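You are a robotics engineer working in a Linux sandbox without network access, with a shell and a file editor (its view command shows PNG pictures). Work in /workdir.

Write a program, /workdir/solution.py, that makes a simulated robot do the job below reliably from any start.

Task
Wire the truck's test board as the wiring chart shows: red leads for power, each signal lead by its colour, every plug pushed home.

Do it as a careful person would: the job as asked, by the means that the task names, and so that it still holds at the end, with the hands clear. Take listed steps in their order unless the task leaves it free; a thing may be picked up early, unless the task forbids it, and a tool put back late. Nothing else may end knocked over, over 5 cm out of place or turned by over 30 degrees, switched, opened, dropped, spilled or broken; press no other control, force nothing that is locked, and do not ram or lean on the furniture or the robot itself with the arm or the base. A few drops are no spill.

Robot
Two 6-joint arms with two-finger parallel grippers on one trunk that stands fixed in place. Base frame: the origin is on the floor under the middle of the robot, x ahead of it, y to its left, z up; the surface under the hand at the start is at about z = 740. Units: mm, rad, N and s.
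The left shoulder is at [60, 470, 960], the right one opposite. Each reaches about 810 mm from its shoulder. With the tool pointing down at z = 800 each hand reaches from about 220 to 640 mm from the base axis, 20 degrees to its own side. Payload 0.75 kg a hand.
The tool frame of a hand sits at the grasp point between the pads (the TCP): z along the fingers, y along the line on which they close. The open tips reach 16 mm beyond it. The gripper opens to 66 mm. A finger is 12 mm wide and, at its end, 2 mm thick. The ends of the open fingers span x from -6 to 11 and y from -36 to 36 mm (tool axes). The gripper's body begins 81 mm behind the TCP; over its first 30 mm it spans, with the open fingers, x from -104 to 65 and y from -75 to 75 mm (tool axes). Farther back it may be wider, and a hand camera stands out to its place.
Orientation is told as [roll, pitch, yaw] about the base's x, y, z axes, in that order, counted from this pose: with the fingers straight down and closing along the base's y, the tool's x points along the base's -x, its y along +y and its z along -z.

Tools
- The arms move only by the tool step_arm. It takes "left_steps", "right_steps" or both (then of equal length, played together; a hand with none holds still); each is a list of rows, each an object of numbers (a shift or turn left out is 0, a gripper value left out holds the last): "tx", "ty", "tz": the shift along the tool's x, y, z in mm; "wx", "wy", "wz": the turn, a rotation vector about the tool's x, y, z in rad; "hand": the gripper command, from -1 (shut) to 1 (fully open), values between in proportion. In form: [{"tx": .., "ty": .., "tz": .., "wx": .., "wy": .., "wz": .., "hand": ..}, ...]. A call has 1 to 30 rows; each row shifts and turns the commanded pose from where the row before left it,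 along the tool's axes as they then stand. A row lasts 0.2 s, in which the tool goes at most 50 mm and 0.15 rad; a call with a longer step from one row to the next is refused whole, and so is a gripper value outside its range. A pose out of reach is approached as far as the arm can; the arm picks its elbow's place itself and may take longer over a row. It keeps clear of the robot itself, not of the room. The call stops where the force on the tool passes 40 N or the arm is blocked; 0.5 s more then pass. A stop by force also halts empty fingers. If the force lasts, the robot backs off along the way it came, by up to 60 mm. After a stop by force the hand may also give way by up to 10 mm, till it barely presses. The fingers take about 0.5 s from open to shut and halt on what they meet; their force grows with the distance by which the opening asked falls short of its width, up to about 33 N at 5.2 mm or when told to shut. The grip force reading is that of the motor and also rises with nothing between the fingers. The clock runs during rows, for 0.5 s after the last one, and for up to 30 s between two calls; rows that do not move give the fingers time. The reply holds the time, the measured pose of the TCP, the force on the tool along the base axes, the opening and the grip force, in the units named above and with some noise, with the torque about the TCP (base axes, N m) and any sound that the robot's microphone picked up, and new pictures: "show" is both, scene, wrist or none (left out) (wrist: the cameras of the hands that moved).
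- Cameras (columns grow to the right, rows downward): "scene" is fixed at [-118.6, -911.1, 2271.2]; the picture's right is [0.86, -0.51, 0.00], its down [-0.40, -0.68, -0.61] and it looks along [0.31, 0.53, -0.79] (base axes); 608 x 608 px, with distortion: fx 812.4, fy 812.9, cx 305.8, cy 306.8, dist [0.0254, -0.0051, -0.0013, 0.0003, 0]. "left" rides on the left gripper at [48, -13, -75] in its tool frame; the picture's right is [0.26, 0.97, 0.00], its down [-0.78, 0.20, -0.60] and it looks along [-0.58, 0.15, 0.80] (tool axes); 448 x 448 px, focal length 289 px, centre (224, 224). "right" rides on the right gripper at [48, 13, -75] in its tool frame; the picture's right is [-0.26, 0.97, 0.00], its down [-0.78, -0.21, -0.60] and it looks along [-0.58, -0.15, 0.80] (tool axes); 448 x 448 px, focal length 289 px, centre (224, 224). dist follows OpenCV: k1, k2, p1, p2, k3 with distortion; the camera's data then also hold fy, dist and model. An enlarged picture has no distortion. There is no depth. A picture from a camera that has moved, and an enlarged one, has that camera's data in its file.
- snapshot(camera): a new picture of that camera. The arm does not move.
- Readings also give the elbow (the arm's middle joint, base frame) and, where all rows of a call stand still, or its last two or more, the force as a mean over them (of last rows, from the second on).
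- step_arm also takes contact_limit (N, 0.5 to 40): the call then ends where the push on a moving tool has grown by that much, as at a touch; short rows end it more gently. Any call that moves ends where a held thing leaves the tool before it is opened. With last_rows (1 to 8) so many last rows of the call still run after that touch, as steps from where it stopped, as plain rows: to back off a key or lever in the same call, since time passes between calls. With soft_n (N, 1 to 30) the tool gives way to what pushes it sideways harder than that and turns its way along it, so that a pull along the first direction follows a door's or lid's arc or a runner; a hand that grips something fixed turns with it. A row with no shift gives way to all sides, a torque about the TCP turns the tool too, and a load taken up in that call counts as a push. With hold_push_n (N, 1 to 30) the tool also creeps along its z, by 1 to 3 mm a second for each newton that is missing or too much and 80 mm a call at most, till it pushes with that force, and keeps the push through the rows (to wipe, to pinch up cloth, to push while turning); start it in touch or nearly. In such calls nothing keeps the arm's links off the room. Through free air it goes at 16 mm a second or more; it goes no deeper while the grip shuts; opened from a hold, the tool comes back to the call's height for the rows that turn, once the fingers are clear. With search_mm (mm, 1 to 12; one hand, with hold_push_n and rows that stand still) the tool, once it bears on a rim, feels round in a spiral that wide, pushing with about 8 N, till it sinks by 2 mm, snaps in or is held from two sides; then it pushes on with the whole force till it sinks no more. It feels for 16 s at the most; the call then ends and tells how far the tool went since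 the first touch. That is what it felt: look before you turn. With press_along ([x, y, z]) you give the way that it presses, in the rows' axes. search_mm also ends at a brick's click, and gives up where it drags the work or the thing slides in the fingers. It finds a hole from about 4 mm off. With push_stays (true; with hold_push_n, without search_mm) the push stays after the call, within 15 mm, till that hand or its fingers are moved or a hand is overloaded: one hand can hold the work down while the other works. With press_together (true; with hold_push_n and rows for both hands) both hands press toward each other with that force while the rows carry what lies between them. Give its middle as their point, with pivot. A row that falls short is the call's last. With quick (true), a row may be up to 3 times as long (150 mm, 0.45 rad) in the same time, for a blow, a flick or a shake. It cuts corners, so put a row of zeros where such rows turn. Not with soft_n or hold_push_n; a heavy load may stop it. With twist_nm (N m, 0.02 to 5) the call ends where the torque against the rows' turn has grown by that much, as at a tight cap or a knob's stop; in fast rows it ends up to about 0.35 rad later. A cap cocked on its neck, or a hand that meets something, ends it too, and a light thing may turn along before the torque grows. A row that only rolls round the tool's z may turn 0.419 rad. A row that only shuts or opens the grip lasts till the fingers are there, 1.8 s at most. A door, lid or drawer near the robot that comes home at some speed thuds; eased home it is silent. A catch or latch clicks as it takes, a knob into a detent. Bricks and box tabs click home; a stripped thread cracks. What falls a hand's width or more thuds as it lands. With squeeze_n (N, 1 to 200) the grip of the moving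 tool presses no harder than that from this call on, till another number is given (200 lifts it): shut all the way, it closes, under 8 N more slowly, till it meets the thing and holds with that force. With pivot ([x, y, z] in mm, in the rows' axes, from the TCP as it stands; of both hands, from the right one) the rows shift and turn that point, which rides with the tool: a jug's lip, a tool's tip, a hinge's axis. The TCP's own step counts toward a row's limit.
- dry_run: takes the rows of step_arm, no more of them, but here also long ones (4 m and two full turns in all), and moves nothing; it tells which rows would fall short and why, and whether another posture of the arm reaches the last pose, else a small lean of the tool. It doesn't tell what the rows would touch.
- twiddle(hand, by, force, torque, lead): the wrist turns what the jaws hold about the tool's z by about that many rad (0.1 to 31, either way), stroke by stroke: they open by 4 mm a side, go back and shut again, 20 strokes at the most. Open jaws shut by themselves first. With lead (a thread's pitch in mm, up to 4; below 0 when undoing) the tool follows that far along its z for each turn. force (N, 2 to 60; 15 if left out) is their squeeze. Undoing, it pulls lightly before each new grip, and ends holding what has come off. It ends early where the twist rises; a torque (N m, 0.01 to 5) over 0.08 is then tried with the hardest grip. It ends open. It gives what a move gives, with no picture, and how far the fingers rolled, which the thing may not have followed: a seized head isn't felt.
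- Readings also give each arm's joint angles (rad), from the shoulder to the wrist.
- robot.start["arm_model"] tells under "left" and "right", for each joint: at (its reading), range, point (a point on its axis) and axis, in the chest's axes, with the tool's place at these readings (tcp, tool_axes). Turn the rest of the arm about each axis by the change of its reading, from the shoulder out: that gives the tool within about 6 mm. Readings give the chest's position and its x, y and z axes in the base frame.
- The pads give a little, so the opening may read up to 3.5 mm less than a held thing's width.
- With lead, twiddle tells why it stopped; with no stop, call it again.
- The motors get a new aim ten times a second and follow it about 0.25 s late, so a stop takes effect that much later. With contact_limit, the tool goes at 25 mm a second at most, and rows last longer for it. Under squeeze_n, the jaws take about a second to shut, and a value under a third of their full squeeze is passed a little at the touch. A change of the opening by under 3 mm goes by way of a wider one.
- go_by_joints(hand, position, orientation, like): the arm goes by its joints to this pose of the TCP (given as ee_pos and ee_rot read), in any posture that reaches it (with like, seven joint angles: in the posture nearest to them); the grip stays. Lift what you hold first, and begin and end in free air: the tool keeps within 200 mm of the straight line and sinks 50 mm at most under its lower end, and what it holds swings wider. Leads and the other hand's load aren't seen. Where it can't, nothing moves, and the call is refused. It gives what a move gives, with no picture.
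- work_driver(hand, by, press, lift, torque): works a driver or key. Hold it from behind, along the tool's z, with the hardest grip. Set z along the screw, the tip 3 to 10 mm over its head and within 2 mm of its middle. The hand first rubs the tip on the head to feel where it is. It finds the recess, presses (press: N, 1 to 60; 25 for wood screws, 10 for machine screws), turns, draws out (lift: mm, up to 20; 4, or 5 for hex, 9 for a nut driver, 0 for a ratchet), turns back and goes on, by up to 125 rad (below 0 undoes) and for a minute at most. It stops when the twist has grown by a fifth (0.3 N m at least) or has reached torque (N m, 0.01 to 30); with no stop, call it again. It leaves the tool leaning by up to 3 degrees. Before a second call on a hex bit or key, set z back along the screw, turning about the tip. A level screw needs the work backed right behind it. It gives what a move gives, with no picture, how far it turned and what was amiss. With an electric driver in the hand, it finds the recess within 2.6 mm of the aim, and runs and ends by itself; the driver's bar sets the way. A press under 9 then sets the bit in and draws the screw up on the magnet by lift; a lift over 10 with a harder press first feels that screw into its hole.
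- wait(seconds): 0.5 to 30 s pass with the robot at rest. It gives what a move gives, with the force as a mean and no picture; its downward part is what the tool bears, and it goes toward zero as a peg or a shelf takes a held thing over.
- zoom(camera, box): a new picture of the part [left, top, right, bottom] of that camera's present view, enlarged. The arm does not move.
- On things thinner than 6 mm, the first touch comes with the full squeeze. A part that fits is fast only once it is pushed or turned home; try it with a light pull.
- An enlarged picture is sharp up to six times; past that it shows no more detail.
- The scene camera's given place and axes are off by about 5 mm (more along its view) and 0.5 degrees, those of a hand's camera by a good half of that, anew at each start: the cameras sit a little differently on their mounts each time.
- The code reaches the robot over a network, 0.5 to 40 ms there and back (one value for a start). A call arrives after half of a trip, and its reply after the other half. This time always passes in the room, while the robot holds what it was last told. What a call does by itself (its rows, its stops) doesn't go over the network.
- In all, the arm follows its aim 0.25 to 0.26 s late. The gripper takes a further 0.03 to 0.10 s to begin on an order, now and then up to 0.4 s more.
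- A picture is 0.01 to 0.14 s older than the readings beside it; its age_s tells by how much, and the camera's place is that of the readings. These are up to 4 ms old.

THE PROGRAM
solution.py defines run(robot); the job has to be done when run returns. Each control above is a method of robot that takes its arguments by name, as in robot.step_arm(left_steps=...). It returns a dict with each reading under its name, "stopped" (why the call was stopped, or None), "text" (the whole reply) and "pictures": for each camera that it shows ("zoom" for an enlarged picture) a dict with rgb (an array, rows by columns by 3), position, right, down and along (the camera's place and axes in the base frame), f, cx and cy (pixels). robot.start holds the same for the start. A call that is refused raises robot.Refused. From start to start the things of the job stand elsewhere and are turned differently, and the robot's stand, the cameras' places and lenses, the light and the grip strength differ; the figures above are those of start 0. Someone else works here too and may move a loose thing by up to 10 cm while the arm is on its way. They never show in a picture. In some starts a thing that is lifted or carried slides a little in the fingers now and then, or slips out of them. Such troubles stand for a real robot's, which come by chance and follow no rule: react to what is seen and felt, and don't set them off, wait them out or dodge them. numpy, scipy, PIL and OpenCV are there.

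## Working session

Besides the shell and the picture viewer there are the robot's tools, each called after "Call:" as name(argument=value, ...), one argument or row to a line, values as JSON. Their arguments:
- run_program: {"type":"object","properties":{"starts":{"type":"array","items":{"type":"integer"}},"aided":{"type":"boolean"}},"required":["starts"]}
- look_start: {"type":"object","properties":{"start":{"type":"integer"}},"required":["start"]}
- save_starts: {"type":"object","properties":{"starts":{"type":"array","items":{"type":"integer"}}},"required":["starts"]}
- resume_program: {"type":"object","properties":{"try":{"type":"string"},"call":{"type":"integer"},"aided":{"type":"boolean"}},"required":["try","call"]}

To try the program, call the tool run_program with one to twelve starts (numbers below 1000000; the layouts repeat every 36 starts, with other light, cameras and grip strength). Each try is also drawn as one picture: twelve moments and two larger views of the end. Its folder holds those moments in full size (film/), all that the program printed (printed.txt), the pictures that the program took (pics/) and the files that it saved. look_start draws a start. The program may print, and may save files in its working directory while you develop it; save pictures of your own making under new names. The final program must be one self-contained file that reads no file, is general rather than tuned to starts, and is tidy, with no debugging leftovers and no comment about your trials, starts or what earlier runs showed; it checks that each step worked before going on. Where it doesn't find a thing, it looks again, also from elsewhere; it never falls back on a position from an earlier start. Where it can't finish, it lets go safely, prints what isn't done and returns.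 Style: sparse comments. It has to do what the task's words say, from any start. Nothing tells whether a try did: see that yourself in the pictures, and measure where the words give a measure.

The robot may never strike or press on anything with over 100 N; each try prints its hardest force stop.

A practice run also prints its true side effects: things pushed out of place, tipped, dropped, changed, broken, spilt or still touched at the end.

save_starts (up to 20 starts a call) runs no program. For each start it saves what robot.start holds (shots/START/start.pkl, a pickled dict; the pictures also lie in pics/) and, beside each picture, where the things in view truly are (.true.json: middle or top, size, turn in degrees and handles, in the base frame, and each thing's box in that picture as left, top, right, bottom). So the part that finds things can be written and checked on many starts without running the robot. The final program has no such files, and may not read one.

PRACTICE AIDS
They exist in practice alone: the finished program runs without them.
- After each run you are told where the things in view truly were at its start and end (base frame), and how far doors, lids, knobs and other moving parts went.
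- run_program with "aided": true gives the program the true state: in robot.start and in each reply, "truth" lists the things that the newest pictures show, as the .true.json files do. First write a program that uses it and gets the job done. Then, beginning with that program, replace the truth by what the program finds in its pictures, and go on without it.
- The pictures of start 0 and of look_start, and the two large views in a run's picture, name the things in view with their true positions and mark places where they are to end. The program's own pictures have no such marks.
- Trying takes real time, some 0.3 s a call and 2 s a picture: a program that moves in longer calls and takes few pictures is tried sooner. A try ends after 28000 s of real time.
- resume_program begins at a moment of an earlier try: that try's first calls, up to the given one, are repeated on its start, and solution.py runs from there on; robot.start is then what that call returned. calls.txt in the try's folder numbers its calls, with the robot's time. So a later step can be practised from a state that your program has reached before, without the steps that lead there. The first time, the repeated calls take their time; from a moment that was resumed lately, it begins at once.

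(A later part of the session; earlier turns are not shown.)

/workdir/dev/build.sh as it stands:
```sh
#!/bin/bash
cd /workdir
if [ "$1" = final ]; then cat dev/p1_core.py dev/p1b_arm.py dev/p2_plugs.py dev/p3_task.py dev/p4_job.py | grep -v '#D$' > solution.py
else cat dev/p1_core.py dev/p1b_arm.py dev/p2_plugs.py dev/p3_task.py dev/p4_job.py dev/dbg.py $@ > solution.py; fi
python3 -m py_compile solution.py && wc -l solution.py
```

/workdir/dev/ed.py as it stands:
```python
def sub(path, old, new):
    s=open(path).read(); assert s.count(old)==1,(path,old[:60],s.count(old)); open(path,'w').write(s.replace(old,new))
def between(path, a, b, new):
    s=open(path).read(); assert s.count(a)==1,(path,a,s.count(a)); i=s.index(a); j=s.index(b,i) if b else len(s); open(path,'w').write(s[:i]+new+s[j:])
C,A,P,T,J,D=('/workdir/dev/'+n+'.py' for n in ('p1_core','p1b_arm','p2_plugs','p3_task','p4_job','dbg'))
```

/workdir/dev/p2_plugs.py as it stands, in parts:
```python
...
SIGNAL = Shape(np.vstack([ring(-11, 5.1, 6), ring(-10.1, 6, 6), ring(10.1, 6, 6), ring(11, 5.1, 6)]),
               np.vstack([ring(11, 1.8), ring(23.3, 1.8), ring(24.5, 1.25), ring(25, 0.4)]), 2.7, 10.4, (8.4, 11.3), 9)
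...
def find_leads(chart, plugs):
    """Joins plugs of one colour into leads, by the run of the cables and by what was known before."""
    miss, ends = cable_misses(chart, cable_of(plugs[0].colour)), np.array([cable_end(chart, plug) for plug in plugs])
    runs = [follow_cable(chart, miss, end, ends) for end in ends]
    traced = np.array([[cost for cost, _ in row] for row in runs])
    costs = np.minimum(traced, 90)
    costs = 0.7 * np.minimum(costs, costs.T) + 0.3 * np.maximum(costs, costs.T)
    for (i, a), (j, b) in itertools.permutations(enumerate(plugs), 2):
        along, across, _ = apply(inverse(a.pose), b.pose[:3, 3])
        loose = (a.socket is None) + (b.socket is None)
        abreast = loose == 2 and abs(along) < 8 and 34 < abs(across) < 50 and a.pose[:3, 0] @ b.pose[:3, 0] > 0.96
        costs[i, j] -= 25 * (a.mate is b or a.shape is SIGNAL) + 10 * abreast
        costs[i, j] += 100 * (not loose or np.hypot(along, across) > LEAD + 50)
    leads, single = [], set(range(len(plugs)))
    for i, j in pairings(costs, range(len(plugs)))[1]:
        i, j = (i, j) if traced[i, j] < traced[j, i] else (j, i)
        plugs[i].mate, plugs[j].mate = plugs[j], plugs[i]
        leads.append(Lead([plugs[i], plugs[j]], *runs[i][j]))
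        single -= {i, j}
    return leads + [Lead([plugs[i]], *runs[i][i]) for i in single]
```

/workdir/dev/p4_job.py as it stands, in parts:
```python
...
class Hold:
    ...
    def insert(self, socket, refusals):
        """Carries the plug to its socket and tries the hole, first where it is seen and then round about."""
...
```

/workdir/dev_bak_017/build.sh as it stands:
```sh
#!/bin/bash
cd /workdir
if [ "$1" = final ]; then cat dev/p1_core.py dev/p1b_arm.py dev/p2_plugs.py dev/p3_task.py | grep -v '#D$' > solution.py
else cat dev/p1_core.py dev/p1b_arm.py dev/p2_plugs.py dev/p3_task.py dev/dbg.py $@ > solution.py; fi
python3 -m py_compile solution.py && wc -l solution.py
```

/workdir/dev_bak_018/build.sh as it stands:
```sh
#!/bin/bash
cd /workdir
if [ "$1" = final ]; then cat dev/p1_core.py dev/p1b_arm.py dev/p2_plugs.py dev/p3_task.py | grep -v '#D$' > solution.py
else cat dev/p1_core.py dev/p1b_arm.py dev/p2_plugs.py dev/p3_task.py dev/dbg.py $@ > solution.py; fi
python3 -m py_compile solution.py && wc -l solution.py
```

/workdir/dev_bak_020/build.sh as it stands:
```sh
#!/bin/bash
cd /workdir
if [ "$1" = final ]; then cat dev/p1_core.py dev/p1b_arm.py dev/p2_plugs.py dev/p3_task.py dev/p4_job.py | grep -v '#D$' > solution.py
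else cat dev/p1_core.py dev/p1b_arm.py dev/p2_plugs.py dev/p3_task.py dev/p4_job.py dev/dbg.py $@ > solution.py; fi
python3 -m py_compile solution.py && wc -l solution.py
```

View /workdir/out/m.png

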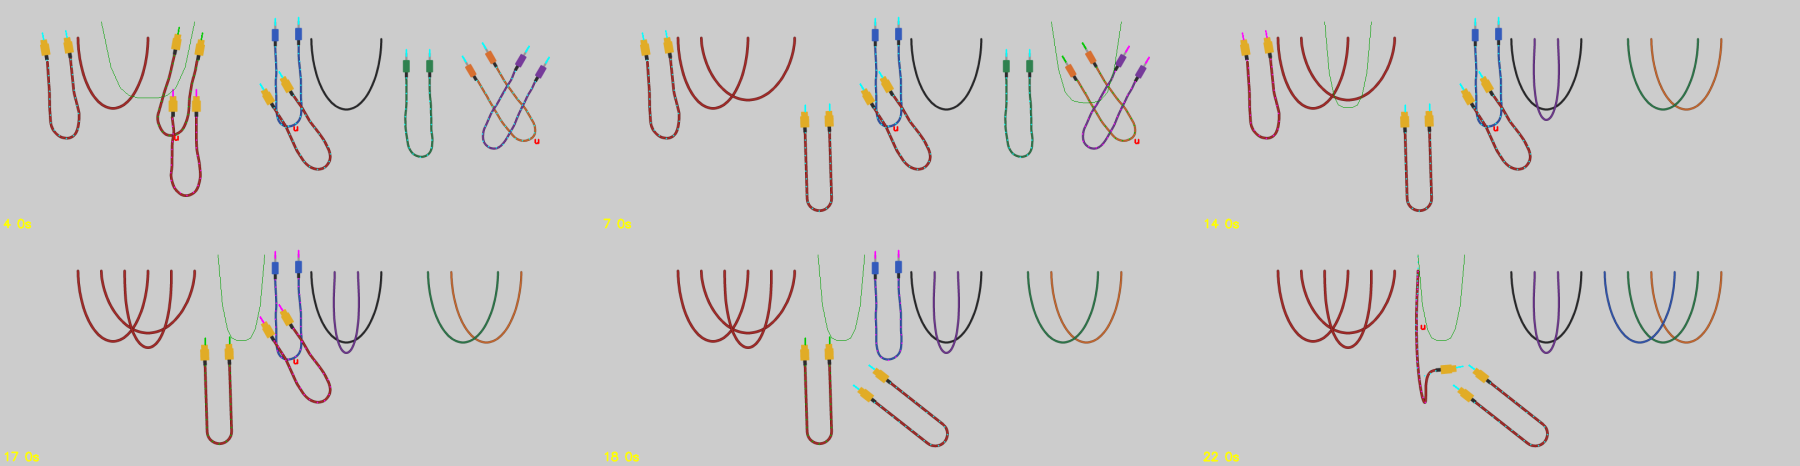

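```bash
cd /workdir; python3 - <<'E'
import sys; sys.path.insert(0,'dev')
from ed import *
sub(P,"""        costs[i, j] -= 25 * (a.mate is b or a.shape is SIGNAL) + 10 * abreast
""","""        parted = loose == 1 and a.mate not in plugs and b.mate not in plugs
        costs[i, j] -= 25 * (a.mate is b or a.shape is SIGNAL) + 15 * parted + 10 * abreast
""")
E
dev/build.sh
```

```text
1941 solution.py
```

Call:
run_program(
  starts=[0,1,2,3,4,5,6,7,8,9,10,11],
)

```text
start 0: the program ran to its end; ended at 1049 s after 732 calls; force stops 0; side effects: none; picture: runs/022_start0/film.png
truly, at the start (base frame, mm): red power lead middle [377.0, 409.0, 743.0]; power plug middle [472.0, 414.0, 744.0], turned -100.0 degrees; power plug middle [465.0, 373.0, 744.0], turned -100.0 degrees; red power lead middle [420.0, 231.0, 747.0]; power plug middle [511.0, 257.0, 744.0], turned -91.0 degrees; power plug middle [511.0, 215.0, 744.0], turned -91.0 degrees; red power lead middle [360.0, 258.0, 743.0]; power plug middle [447.0, 218.0, 744.0], turned -127.0 degrees; power plug middle [421.0, 185.0, 744.0], turned -127.0 degrees; red power lead middle [393.0, 137.0, 743.0]; power plug middle [487.0, 153.0, 744.0], turned -93.0 degrees; power plug middle [485.0, 111.0, 744.0], turned -93.0 degrees; red power lead middle [385.0, 54.0, 743.0]; power plug middle [479.0, 66.0, 744.0], turned -95.0 degrees; power plug middle [475.0, 25.0, 744.0], turned -95.0 degrees; black signal lead middle [413.0, -182.0, 742.0]
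truly, at the end (base frame, mm): red power lead middle [437.0, 326.0, 758.0]; power plug middle [525.0, 389.0, 772.0], turned -90.0 degrees; power plug middle [525.0, 263.0, 772.0], turned -90.0 degrees; red power lead middle [435.0, 257.0, 761.0]; power plug middle [525.0, 305.0, 772.0], turned -90.0 degrees; power plug middle [525.0, 221.0, 772.0], turned -90.0 degrees; red power lead middle [442.0, 263.0, 757.0]; power plug middle [525.0, 347.0, 772.0], turned -90.0 degrees; power plug middle [524.0, 179.0, 772.0], turned -90.0 degrees; red power lead middle [434.0, 96.0, 759.0]; power plug middle [525.0, 137.0, 772.0], turned -90.0 degrees; power plug middle [524.0, 53.0, 772.0], turned -90.0 degrees; red power lead middle [434.0, 53.0, 758.0]; power plug middle [524.0, 95.0, 772.0], turned -90.0 degrees; power plug middle [525.0, 11.0, 772.0], turned -90.0 degrees; black signal lead middle [443.0, -111.0, 757.0]
real 1165 s, cpu 92 s, sim 1048 s, 732 calls, home 20

start 1: the program ran to its end; ended at 954 s after 702 calls; force stops 0; side effects: none; picture: runs/022_start1/film.png
truly, at the start (base frame, mm): red power lead middle [393.0, 367.0, 743.0]; power plug middle [484.0, 397.0, 744.0], turned -85.0 degrees; power plug middle [487.0, 355.0, 744.0], turned -85.0 degrees; red power lead middle [382.0, 223.0, 743.0]; power plug middle [464.0, 259.0, 744.0], turned -68.0 degrees; power plug middle [480.0, 220.0, 744.0], turned -68.0 degrees; red power lead middle [289.0, 147.0, 743.0]; power plug middle [381.0, 170.0, 745.0], turned -89.0 degrees; power plug middle [383.0, 128.0, 744.0], turned -89.0 degrees; red power lead middle [397.0, 163.0, 743.0]; power plug middle [492.0, 163.0, 744.0], turned -103.0 degrees; power plug middle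 [483.0, 122.0, 744.0], turned -103.0 degrees; red power lead middle [328.0, -71.0, 743.0]; power plug middle [396.0, -4.0, 745.0], turned -58.0 degrees; power plug middle [418.0, -40.0, 745.0], turned -58.0 degrees; black signal lead middle [425.0, -189.0, 742.0]
truly, at the end (base frame, mm): red power lead middle [434.0, 3.0, 759.0]; power plug middle [525.0, 45.0, 772.0], turned -90.0 degrees; power plug middle [525.0, -39.0, 772.0], turned -90.0 degrees; red power lead middle [438.0, 285.0, 757.0]; power plug middle [524.0, 339.0, 772.0], turned -90.0 degrees; power plug middle [524.0, 213.0, 772.0], turned -90.0 degrees; red power lead middle [434.0, 216.0, 760.0]; power plug middle [524.0, 255.0, 772.0], turned -90.0 degrees; power plug middle [524.0, 171.0, 772.0], turned -90.0 degrees; red power lead middle [442.0, 213.0, 759.0]; power plug middle [524.0, 297.0, 772.0], turned -90.0 degrees; power plug middle [524.0, 129.0, 772.0], turned -90.0 degrees; red power lead middle [434.0, 46.0, 758.0]; power plug middle [524.0, 87.0, 772.0], turned -90.0 degrees; power plug middle [524.0, 3.0, 772.0], turned -90.0 degrees; black signal lead middle [437.0, -142.0, 755.0]
real 983 s, cpu 87 s, sim 954 s, 702 calls, home 20

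start 2: the program ran to its end; ended at 1741 s after 1185 calls; force stops 1, the hardest at 40 N; side effects: none; picture: runs/022_start2/film.png
truly, at the start (base frame, mm): red power lead middle [332.0, 303.0, 743.0]; power plug middle [416.0, 349.0, 744.0], turned -74.0 degrees; power plug middle [427.0, 308.0, 744.0], turned -74.0 degrees; red power lead middle [475.0, 191.0, 743.0]; power plug middle [545.0, 199.0, 744.0], turned -61.0 degrees; power plug middle [565.0, 162.0, 744.0], turned -61.0 degrees; red power lead middle [328.0, 140.0, 744.0]; power plug middle [411.0, 176.0, 744.0], turned -82.0 degrees; power plug middle [426.0, 141.0, 744.0], turned -80.0 degrees; red power lead middle [323.0, 88.0, 744.0]; power plug middle [413.0, 75.0, 745.0], turned -114.0 degrees; power plug middle [407.0, 37.0, 745.0], turned -112.0 degrees; red power lead middle [433.0, 35.0, 743.0]; power plug middle [525.0, 58.0, 744.0], turned -89.0 degrees; power plug middle [526.0, 16.0, 744.0], turned -89.0 degrees; black signal lead middle [459.0, -177.0, 742.0]
truly, at the end (base frame, mm): red power lead middle [487.0, 276.0, 759.0]; power plug middle [575.0, 339.0, 772.0], turned -90.0 degrees; power plug middle [575.0, 213.0, 772.0], turned -90.0 degrees; red power lead middle [497.0, 245.0, 757.0]; power plug middle [574.0, 255.0, 772.0], turned -90.0 degrees; power plug middle [575.0, 171.0, 772.0], turned -90.0 degrees; red power lead middle [492.0, 212.0, 759.0]; power plug middle [575.0, 297.0, 772.0], turned -90.0 degrees; power plug middle [574.0, 129.0, 772.0], turned -90.0 degrees; red power lead middle [484.0, 46.0, 758.0]; power plug middle [574.0, 87.0, 772.0], turned -90.0 degrees; power plug middle [574.0, 4.0, 772.0], turned -92.0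 degrees; red power lead middle [368.0, -13.0, 743.0]; power plug middle [467.0, -8.0, 744.0], turned -113.0 degrees; power plug middle [441.0, -82.0, 744.0], turned -107.0 degrees; black signal lead middle [486.0, -144.0, 757.0]
dev time cap
Not done: the red lead between sockets 8 and 10, counted from the left.
real 1844 s, cpu 144 s, sim 1741 s, 1185 calls, home 18

start 3: the program ran to its end; ended at 1307 s after 915 calls; force stops 3, the hardest at 40 N; side effects: none; picture: runs/022_start3/film.png
truly, at the start (base frame, mm): red power lead middle [277.0, 383.0, 743.0]; power plug middle [372.0, 375.0, 744.0], turned -108.0 degrees; power plug middle [359.0, 335.0, 744.0], turned -108.0 degrees; red power lead middle [411.0, 299.0, 743.0]; power plug middle [485.0, 360.0, 744.0], turned -63.0 degrees; power plug middle [503.0, 322.0, 744.0], turned -63.0 degrees; red power lead middle [419.0, 248.0, 743.0]; power plug middle [513.0, 276.0, 744.0], turned -110.0 degrees; power plug middle [498.0, 237.0, 744.0], turned -110.0 degrees; red power lead middle [377.0, 152.0, 743.0]; power plug middle [470.0, 134.0, 744.0], turned -114.0 degrees; power plug middle [453.0, 95.0, 744.0], turned -114.0 degrees; red power lead middle [338.0, 54.0, 743.0]; power plug middle [433.0, 48.0, 744.0], turned -107.0 degrees; power plug middle [421.0, 7.0, 745.0], turned -107.0 degrees; black signal lead middle [290.0, -194.0, 742.0]
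truly, at the end (base frame, mm): red power lead middle [441.0, 263.0, 762.0]; power plug middle [524.0, 347.0, 772.0], turned -90.0 degrees; power plug middle [524.0, 179.0, 772.0], turned -90.0 degrees; red power lead middle [437.0, 326.0, 757.0]; power plug middle [524.0, 389.0, 772.0], turned -90.0 degrees; power plug middle [524.0, 263.0, 772.0], turned -90.0 degrees; red power lead middle [441.0, 70.0, 761.0]; power plug middle [524.0, 137.0, 772.0], turned -90.0 degrees; power plug middle [524.0, 53.0, 772.0], turned -90.0 degrees; red power lead middle [434.0, 263.0, 758.0]; power plug middle [524.0, 305.0, 772.0], turned -90.0 degrees; power plug middle [524.0, 221.0, 772.0], turned -90.0 degrees; red power lead middle [434.0, 53.0, 757.0]; power plug middle [524.0, 95.0, 772.0], turned -90.0 degrees; power plug middle [525.0, 11.0, 772.0], turned -90.0 degrees; black signal lead middle [437.0, -96.0, 757.0]
real 1360 s, cpu 115 s, sim 1307 s, 915 calls, home 20

start 4: the program ran to its end; ended at 1359 s after 977 calls; force stops 0; side effects: none; picture: runs/022_start4/film.png
truly, at the start (base frame, mm): red power lead middle [412.0, 449.0, 743.0]; power plug middle [507.0, 460.0, 744.0], turned -96.0 degrees; power plug middle [502.0, 418.0, 744.0], turned -96.0 degrees; red power lead middle [386.0, 339.0, 743.0]; power plug middle [478.0, 365.0, 744.0], turned -87.0 degrees; power plug middle [480.0, 323.0, 744.0], turned -87.0 degrees; red power lead middle [288.0, 202.0, 743.0]; power plug middle [380.0, 224.0, 744.0], turned -89.0 degrees; power plug middle [381.0, 182.0, 744.0], turned -89.0 degrees; red power lead middle [410.0, 111.0, 743.0]; power plug middle [502.0, 137.0, 744.0], turned -87.0 degrees; power plug middle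 [504.0, 95.0, 744.0], turned -87.0 degrees; red power lead middle [405.0, -4.0, 743.0]; power plug middle [486.0, 20.0, 744.0], turned -66.0 degrees; power plug middle [503.0, -18.0, 744.0], turned -66.0 degrees; black signal lead middle [401.0, -102.0, 742.0]
truly, at the end (base frame, mm): red power lead middle [440.0, 261.0, 765.0]; power plug middle [524.0, 347.0, 772.0], turned -89.0 degrees; power plug middle [525.0, 179.0, 772.0], turned -90.0 degrees; red power lead middle [440.0, 337.0, 757.0]; power plug middle [525.0, 389.0, 772.0], turned -90.0 degrees; power plug middle [525.0, 263.0, 772.0], turned -90.0 degrees; red power lead middle [475.0, 302.0, 782.0]; power plug middle [524.0, 305.0, 771.0], turned -90.0 degrees; power plug middle [525.0, 221.0, 772.0], turned -90.0 degrees; red power lead middle [434.0, 95.0, 757.0]; power plug middle [524.0, 137.0, 772.0], turned -90.0 degrees; power plug middle [524.0, 53.0, 771.0], turned -90.0 degrees; red power lead middle [439.0, 76.0, 759.0]; power plug middle [525.0, 95.0, 772.0], turned -90.0 degrees; power plug middle [524.0, 11.0, 772.0], turned -90.0 degrees; black signal lead middle [465.0, -99.0, 768.0]
real 1497 s, cpu 153 s, sim 1359 s, 977 calls, home 20

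start 5: the program ran to its end; ended at 1638 s after 1163 calls; force stops 0; side effects: none; picture: runs/022_start5/film.png
truly, at the start (base frame, mm): red power lead middle [470.0, 474.0, 743.0]; power plug middle [552.0, 521.0, 744.0], turned -73.0 degrees; power plug middle [564.0, 481.0, 744.0], turned -73.0 degrees; red power lead middle [459.0, 292.0, 743.0]; power plug middle [549.0, 303.0, 744.0], turned -87.0 degrees; power plug middle [551.0, 261.0, 744.0], turned -87.0 degrees; red power lead middle [388.0, 307.0, 743.0]; power plug middle [476.0, 343.0, 744.0], turned -81.0 degrees; power plug middle [482.0, 301.0, 744.0], turned -81.0 degrees; red power lead middle [472.0, 205.0, 743.0]; power plug middle [561.0, 172.0, 744.0], turned -123.0 degrees; power plug middle [538.0, 137.0, 744.0], turned -123.0 degrees; red power lead middle [355.0, 119.0, 743.0]; power plug middle [446.0, 147.0, 744.0], turned -86.0 degrees; power plug middle [449.0, 105.0, 744.0], turned -86.0 degrees; black signal lead middle [464.0, -69.0, 743.0]
truly, at the end (base frame, mm): red power lead middle [488.0, 427.0, 760.0]; power plug middle [575.0, 489.0, 772.0], turned -90.0 degrees; power plug middle [575.0, 363.0, 772.0], turned -90.0 degrees; red power lead middle [492.0, 371.0, 765.0]; power plug middle [575.0, 447.0, 772.0], turned -90.0 degrees; power plug middle [575.0, 279.0, 772.0], turned -90.0 degrees; red power lead middle [484.0, 363.0, 759.0]; power plug middle [574.0, 405.0, 773.0], turned -90.0 degrees; power plug middle [575.0, 321.0, 772.0], turned -90.0 degrees; red power lead middle [484.0, 192.0, 760.0]; power plug middle [575.0, 237.0, 772.0], turned -90.0 degrees; power plug middle [574.0, 153.0, 772.0], turned -90.0 degrees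; red power lead middle [484.0, 153.0, 758.0]; power plug middle [575.0, 195.0, 772.0], turned -90.0 degrees; power plug middle [575.0, 111.0, 772.0], turned -90.0 degrees; black signal lead middle [487.0, 5.0, 755.0]
real 1931 s, cpu 201 s, sim 1638 s, 1163 calls, home 20

start 6: the program ran to its end; ended at 1293 s after 895 calls; force stops 0; side effects: none; picture: runs/022_start6/film.png
truly, at the start (base frame, mm): red power lead middle [384.0, 346.0, 743.0]; power plug middle [461.0, 402.0, 744.0], turned -67.0 degrees; red power lead middle [421.0, 250.0, 743.0]; power plug middle [502.0, 299.0, 744.0], turned -72.0 degrees; power plug middle [515.0, 259.0, 744.0], turned -72.0 degrees; red power lead middle [354.0, 229.0, 744.0]; power plug middle [447.0, 250.0, 745.0], turned -89.0 degrees; power plug middle [446.0, 208.0, 744.0], turned -90.0 degrees; red power lead middle [348.0, 100.0, 743.0]; power plug middle [426.0, 154.0, 744.0], turned -68.0 degrees; power plug middle [442.0, 115.0, 744.0], turned -68.0 degrees; red power lead middle [345.0, 20.0, 744.0]; power plug middle [429.0, 65.0, 744.0], turned -75.0 degrees; power plug middle [439.0, 24.0, 745.0], turned -75.0 degrees; black signal lead middle [420.0, -325.0, 742.0]; black signal plug middle [495.0, -262.0, 745.0], turned -63.0 degrees
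truly, at the end (base frame, mm): red power lead middle [436.0, 326.0, 760.0]; power plug middle [524.0, 389.0, 772.0], turned -90.0 degrees; power plug middle [524.0, 263.0, 772.0], turned -90.0 degrees; red power lead middle [434.0, 264.0, 757.0]; power plug middle [524.0, 305.0, 772.0], turned -90.0 degrees; power plug middle [524.0, 221.0, 772.0], turned -90.0 degrees; red power lead middle [434.0, 95.0, 759.0]; power plug middle [524.0, 137.0, 772.0], turned -90.0 degrees; power plug middle [524.0, 53.0, 772.0], turned -90.0 degrees; red power lead middle [441.0, 263.0, 763.0]; power plug middle [524.0, 347.0, 772.0], turned -90.0 degrees; power plug middle [524.0, 179.0, 772.0], turned -90.0 degrees; red power lead middle [434.0, 54.0, 758.0]; power plug middle [524.0, 95.0, 772.0], turned -90.0 degrees; power plug middle [524.0, 12.0, 772.0], turned -92.0 degrees; black signal lead middle [436.0, -92.0, 764.0]
real 1334 s, cpu 121 s, sim 1293 s, 895 calls, home 20

start 7: the program ran to its end; ended at 1499 s after 1057 calls; force stops 0; side effects: none; picture: runs/022_start7/film.png
truly, at the start (base frame, mm): red power lead middle [357.0, 411.0, 743.0]; power plug middle [447.0, 443.0, 744.0], turned -83.0 degrees; power plug middle [452.0, 402.0, 744.0], turned -83.0 degrees; red power lead middle [385.0, 292.0, 743.0]; power plug middle [453.0, 359.0, 744.0], turned -58.0 degrees; power plug middle [475.0, 323.0, 744.0], turned -58.0 degrees; red power lead middle [281.0, 125.0, 743.0]; power plug middle [340.0, 200.0, 744.0], turned -51.0 degrees; power plug middle [366.0, 167.0, 744.0], turned -51.0 degrees; red power lead middle [372.0, 148.0, 744.0]; power plug middle [465.0, 139.0, 744.0], turned -109.0 degrees; power plug middle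 [452.0, 100.0, 744.0], turned -109.0 degrees; red power lead middle [329.0, 54.0, 743.0]; power plug middle [424.0, 53.0, 744.0], turned -103.0 degrees; power plug middle [415.0, 12.0, 744.0], turned -103.0 degrees; black signal lead middle [419.0, -117.0, 742.0]
truly, at the end (base frame, mm): red power lead middle [433.0, 263.0, 761.0]; power plug middle [524.0, 305.0, 772.0], turned -90.0 degrees; power plug middle [524.0, 221.0, 772.0], turned -90.0 degrees; red power lead middle [437.0, 326.0, 758.0]; power plug middle [524.0, 389.0, 772.0], turned -90.0 degrees; power plug middle [524.0, 263.0, 772.0], turned -90.0 degrees; red power lead middle [434.0, 56.0, 760.0]; power plug middle [524.0, 95.0, 772.0], turned -90.0 degrees; power plug middle [524.0, 12.0, 772.0], turned -91.0 degrees; red power lead middle [442.0, 264.0, 760.0]; power plug middle [524.0, 347.0, 772.0], turned -90.0 degrees; power plug middle [524.0, 179.0, 772.0], turned -90.0 degrees; red power lead middle [434.0, 95.0, 758.0]; power plug middle [525.0, 53.0, 772.0], turned -90.0 degrees; black signal lead middle [478.0, -76.0, 780.0]; black signal plug middle [527.0, -31.0, 772.0], turned -90.0 degrees
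real 1576 s, cpu 147 s, sim 1499 s, 1057 calls, home 20

start 8: the program ran to its end; ended at 1668 s after 1167 calls; force stops 0; side effects: none; picture: runs/022_start8/film.png
truly, at the start (base frame, mm): red power lead middle [440.0, 352.0, 743.0]; power plug middle [535.0, 358.0, 744.0], turned -74.0 degrees; red power lead middle [315.0, 213.0, 743.0]; power plug middle [403.0, 249.0, 744.0], turned -81.0 degrees; power plug middle [410.0, 208.0, 744.0], turned -81.0 degrees; red power lead middle [421.0, 176.0, 743.0]; power plug middle [516.0, 197.0, 744.0], turned -98.0 degrees; power plug middle [511.0, 155.0, 744.0], turned -98.0 degrees; red power lead middle [465.0, 33.0, 743.0]; power plug middle [546.0, 82.0, 744.0], turned -71.0 degrees; power plug middle [559.0, 43.0, 744.0], turned -71.0 degrees; red power lead middle [342.0, -28.0, 743.0]; power plug middle [436.0, -14.0, 744.0], turned -94.0 degrees; power plug middle [433.0, -56.0, 744.0], turned -94.0 degrees; black signal lead middle [420.0, -264.0, 742.0]; black signal plug middle [516.0, -236.0, 745.0], turned -91.0 degrees
truly, at the end (base frame, mm): red power lead middle [487.0, 276.0, 758.0]; power plug middle [575.0, 339.0, 772.0], turned -90.0 degrees; power plug middle [575.0, 213.0, 772.0], turned -90.0 degrees; red power lead middle [484.0, 214.0, 759.0]; power plug middle [574.0, 255.0, 773.0], turned -90.0 degrees; power plug middle [574.0, 171.0, 772.0], turned -91.0 degrees; red power lead middle [492.0, 209.0, 761.0]; power plug middle [575.0, 297.0, 772.0], turned -90.0 degrees; power plug middle [574.0, 129.0, 772.0], turned -90.0 degrees; red power lead middle [494.0, 34.0, 753.0]; power plug middle [574.0, 3.0, 772.0], turned -90.0 degrees; red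 power lead middle [485.0, 7.0, 759.0]; power plug middle [574.0, 45.0, 772.0], turned -90.0 degrees; black signal lead middle [487.0, -148.0, 755.0]; purple signal lead middle [485.0, -136.0, 757.0]; blue signal lead middle [487.0, -313.0, 757.0]
real 1741 s, cpu 155 s, sim 1668 s, 1167 calls, home 20

start 9: the program ran to its end; ended at 1354 s after 936 calls; force stops 0; side effects: none; picture: runs/022_start9/film.png
truly, at the start (base frame, mm): red power lead middle [416.0, 279.0, 743.0]; power plug middle [485.0, 292.0, 744.0], turned -57.0 degrees; power plug middle [508.0, 257.0, 744.0], turned -57.0 degrees; red power lead middle [268.0, 244.0, 743.0]; power plug middle [360.0, 270.0, 744.0], turned -87.0 degrees; power plug middle [362.0, 228.0, 744.0], turned -87.0 degrees; red power lead middle [310.0, 179.0, 743.0]; power plug middle [405.0, 185.0, 744.0], turned -99.0 degrees; power plug middle [398.0, 143.0, 744.0], turned -99.0 degrees; red power lead middle [346.0, 80.0, 743.0]; power plug middle [441.0, 79.0, 744.0], turned -103.0 degrees; power plug middle [432.0, 39.0, 744.0], turned -103.0 degrees; red power lead middle [363.0, -155.0, 743.0]; power plug middle [445.0, -107.0, 744.0], turned -73.0 degrees; power plug middle [457.0, -147.0, 744.0], turned -73.0 degrees; black signal lead middle [274.0, -255.0, 742.0]
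truly, at the end (base frame, mm): red power lead middle [443.0, 296.0, 758.0]; power plug middle [525.0, 339.0, 772.0], turned -90.0 degrees; power plug middle [525.0, 213.0, 772.0], turned -90.0 degrees; red power lead middle [434.0, 213.0, 758.0]; power plug middle [525.0, 255.0, 772.0], turned -90.0 degrees; power plug middle [525.0, 171.0, 772.0], turned -90.0 degrees; power plug middle [524.0, 45.0, 772.0], turned -91.0 degrees; power plug middle [525.0, -39.0, 772.0], turned -90.0 degrees; power plug middle [525.0, 87.0, 772.0], turned -90.0 degrees; power plug middle [525.0, 3.0, 772.0], turned -90.0 degrees; red power lead middle [441.0, 213.0, 762.0]; power plug middle [525.0, 297.0, 772.0], turned -90.0 degrees; power plug middle [524.0, 129.0, 772.0], turned -90.0 degrees; black signal lead middle [436.0, -143.0, 759.0]; black signal plug middle [527.0, -207.0, 772.0], turned -89.0 degrees; purple signal lead middle [433.0, -147.0, 756.0]
real 1399 s, cpu 135 s, sim 1354 s, 936 calls, home 20

start 10: the program ran to its end; ended at 1713 s after 1120 calls; force stops 0; side effects: none; picture: runs/022_start10/film.png
truly, at the start (base frame, mm): red power lead middle [384.0, 424.0, 743.0]; power plug middle [470.0, 382.0, 744.0], turned -129.0 degrees; power plug middle [443.0, 349.0, 744.0], turned -129.0 degrees; red power lead middle [418.0, 268.0, 744.0]; power plug middle [502.0, 298.0, 744.0], turned -70.0 degrees; power plug middle [515.0, 258.0, 744.0], turned -70.0 degrees; red power lead middle [338.0, 237.0, 744.0]; power plug middle [435.0, 242.0, 744.0], turned -100.0 degrees; power plug middle [424.0, 198.0, 745.0], turned -99.0 degrees; red power lead middle [400.0, 169.0, 743.0]; power plug middle [489.0, 134.0, 744.0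], turned -124.0 degrees; power plug middle [465.0, 99.0, 744.0], turned -125.0 degrees; red power lead middle [303.0, 27.0, 743.0]; power plug middle [397.0, 45.0, 745.0], turned -92.0 degrees; power plug middle [395.0, 3.0, 744.0], turned -92.0 degrees; black signal lead middle [360.0, -228.0, 743.0]
truly, at the end (base frame, mm): red power lead middle [437.0, 326.0, 758.0]; power plug middle [524.0, 263.0, 772.0], turned -90.0 degrees; red power lead middle [220.0, 119.0, 742.0]; power plug middle [234.0, 220.0, 744.0], turned -24.0 degrees; power plug middle [325.0, 148.0, 744.0], turned -36.0 degrees; red power lead middle [436.0, 99.0, 763.0]; power plug middle [524.0, 137.0, 772.0], turned 90.0 degrees; red power lead middle [434.0, 264.0, 758.0]; power plug middle [524.0, 305.0, 772.0], turned -90.0 degrees; power plug middle [524.0, 221.0, 772.0], turned -90.0 degrees; red power lead middle [434.0, 53.0, 758.0]; power plug middle [524.0, 95.0, 772.0], turned -90.0 degrees; black signal lead middle [252.0, -225.0, 742.0]; black signal plug middle [305.0, -145.0, 745.0], turned -51.0 degrees; black signal plug middle [326.0, -162.0, 745.0], turned -32.0 degrees; purple signal lead middle [433.0, -89.0, 757.0]
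dev time cap
Not done: the red lead between sockets 2 and 6, counted from the left.
Not done: the black lead between sockets 11 and 14, counted from the left.
real 2828 s, cpu 243 s, sim 1713 s, 1120 calls, home 16

start 11: the program ran to its end; ended at 1593 s after 1141 calls; force stops 5, the hardest at 40 N; side effects: none; picture: runs/022_start11/film.png
truly, at the start (base frame, mm): red power lead middle [255.0, 388.0, 743.0]; power plug middle [350.0, 397.0, 744.0], turned -97.0 degrees; power plug middle [344.0, 356.0, 745.0], turned -97.0 degrees; red power lead middle [384.0, 336.0, 743.0]; power plug middle [478.0, 319.0, 744.0], turned -114.0 degrees; power plug middle [461.0, 280.0, 744.0], turned -114.0 degrees; red power lead middle [291.0, 255.0, 743.0]; power plug middle [382.0, 227.0, 744.0], turned -121.0 degrees; power plug middle [361.0, 190.0, 744.0], turned -121.0 degrees; red power lead middle [389.0, 120.0, 743.0]; power plug middle [464.0, 178.0, 744.0], turned -66.0 degrees; power plug middle [482.0, 140.0, 744.0], turned -66.0 degrees; red power lead middle [321.0, 30.0, 743.0]; power plug middle [416.0, 33.0, 744.0], turned -101.0 degrees; power plug middle [408.0, -8.0, 744.0], turned -101.0 degrees; black signal lead middle [411.0, -196.0, 742.0]
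truly, at the end (base frame, mm): red power lead middle [436.0, 325.0, 762.0]; power plug middle [524.0, 389.0, 772.0], turned -90.0 degrees; power plug middle [524.0, 263.0, 772.0], turned -90.0 degrees; red power lead middle [442.0, 263.0, 757.0]; power plug middle [524.0, 347.0, 772.0], turned -90.0 degrees; power plug middle [524.0, 179.0, 772.0], turned -90.0 degrees; red power lead middle [445.0, 237.0, 763.0]; power plug middle [524.0, 305.0, 772.0], turned -90.0 degrees; power plug middle [524.0, 221.0, 772.0], turned -90.0 degrees; red power lead middle [434.0, 96.0, 757.0]; power plug middle [524.0, 137.0, 772.0], turned -90.0 degrees; power plug middle [524.0, 53.0, 772.0], turned -90.0 degrees; red power lead middle [433.0, 55.0, 759.0]; power plug middle [524.0, 95.0, 772.0], turned -90.0 degrees; power plug middle [524.0, 12.0, 772.0], turned -92.0 degrees; black signal lead middle [439.0, -102.0, 758.0]
real 1617 s, cpu 162 s, sim 1593 s, 1141 calls, home 20
```

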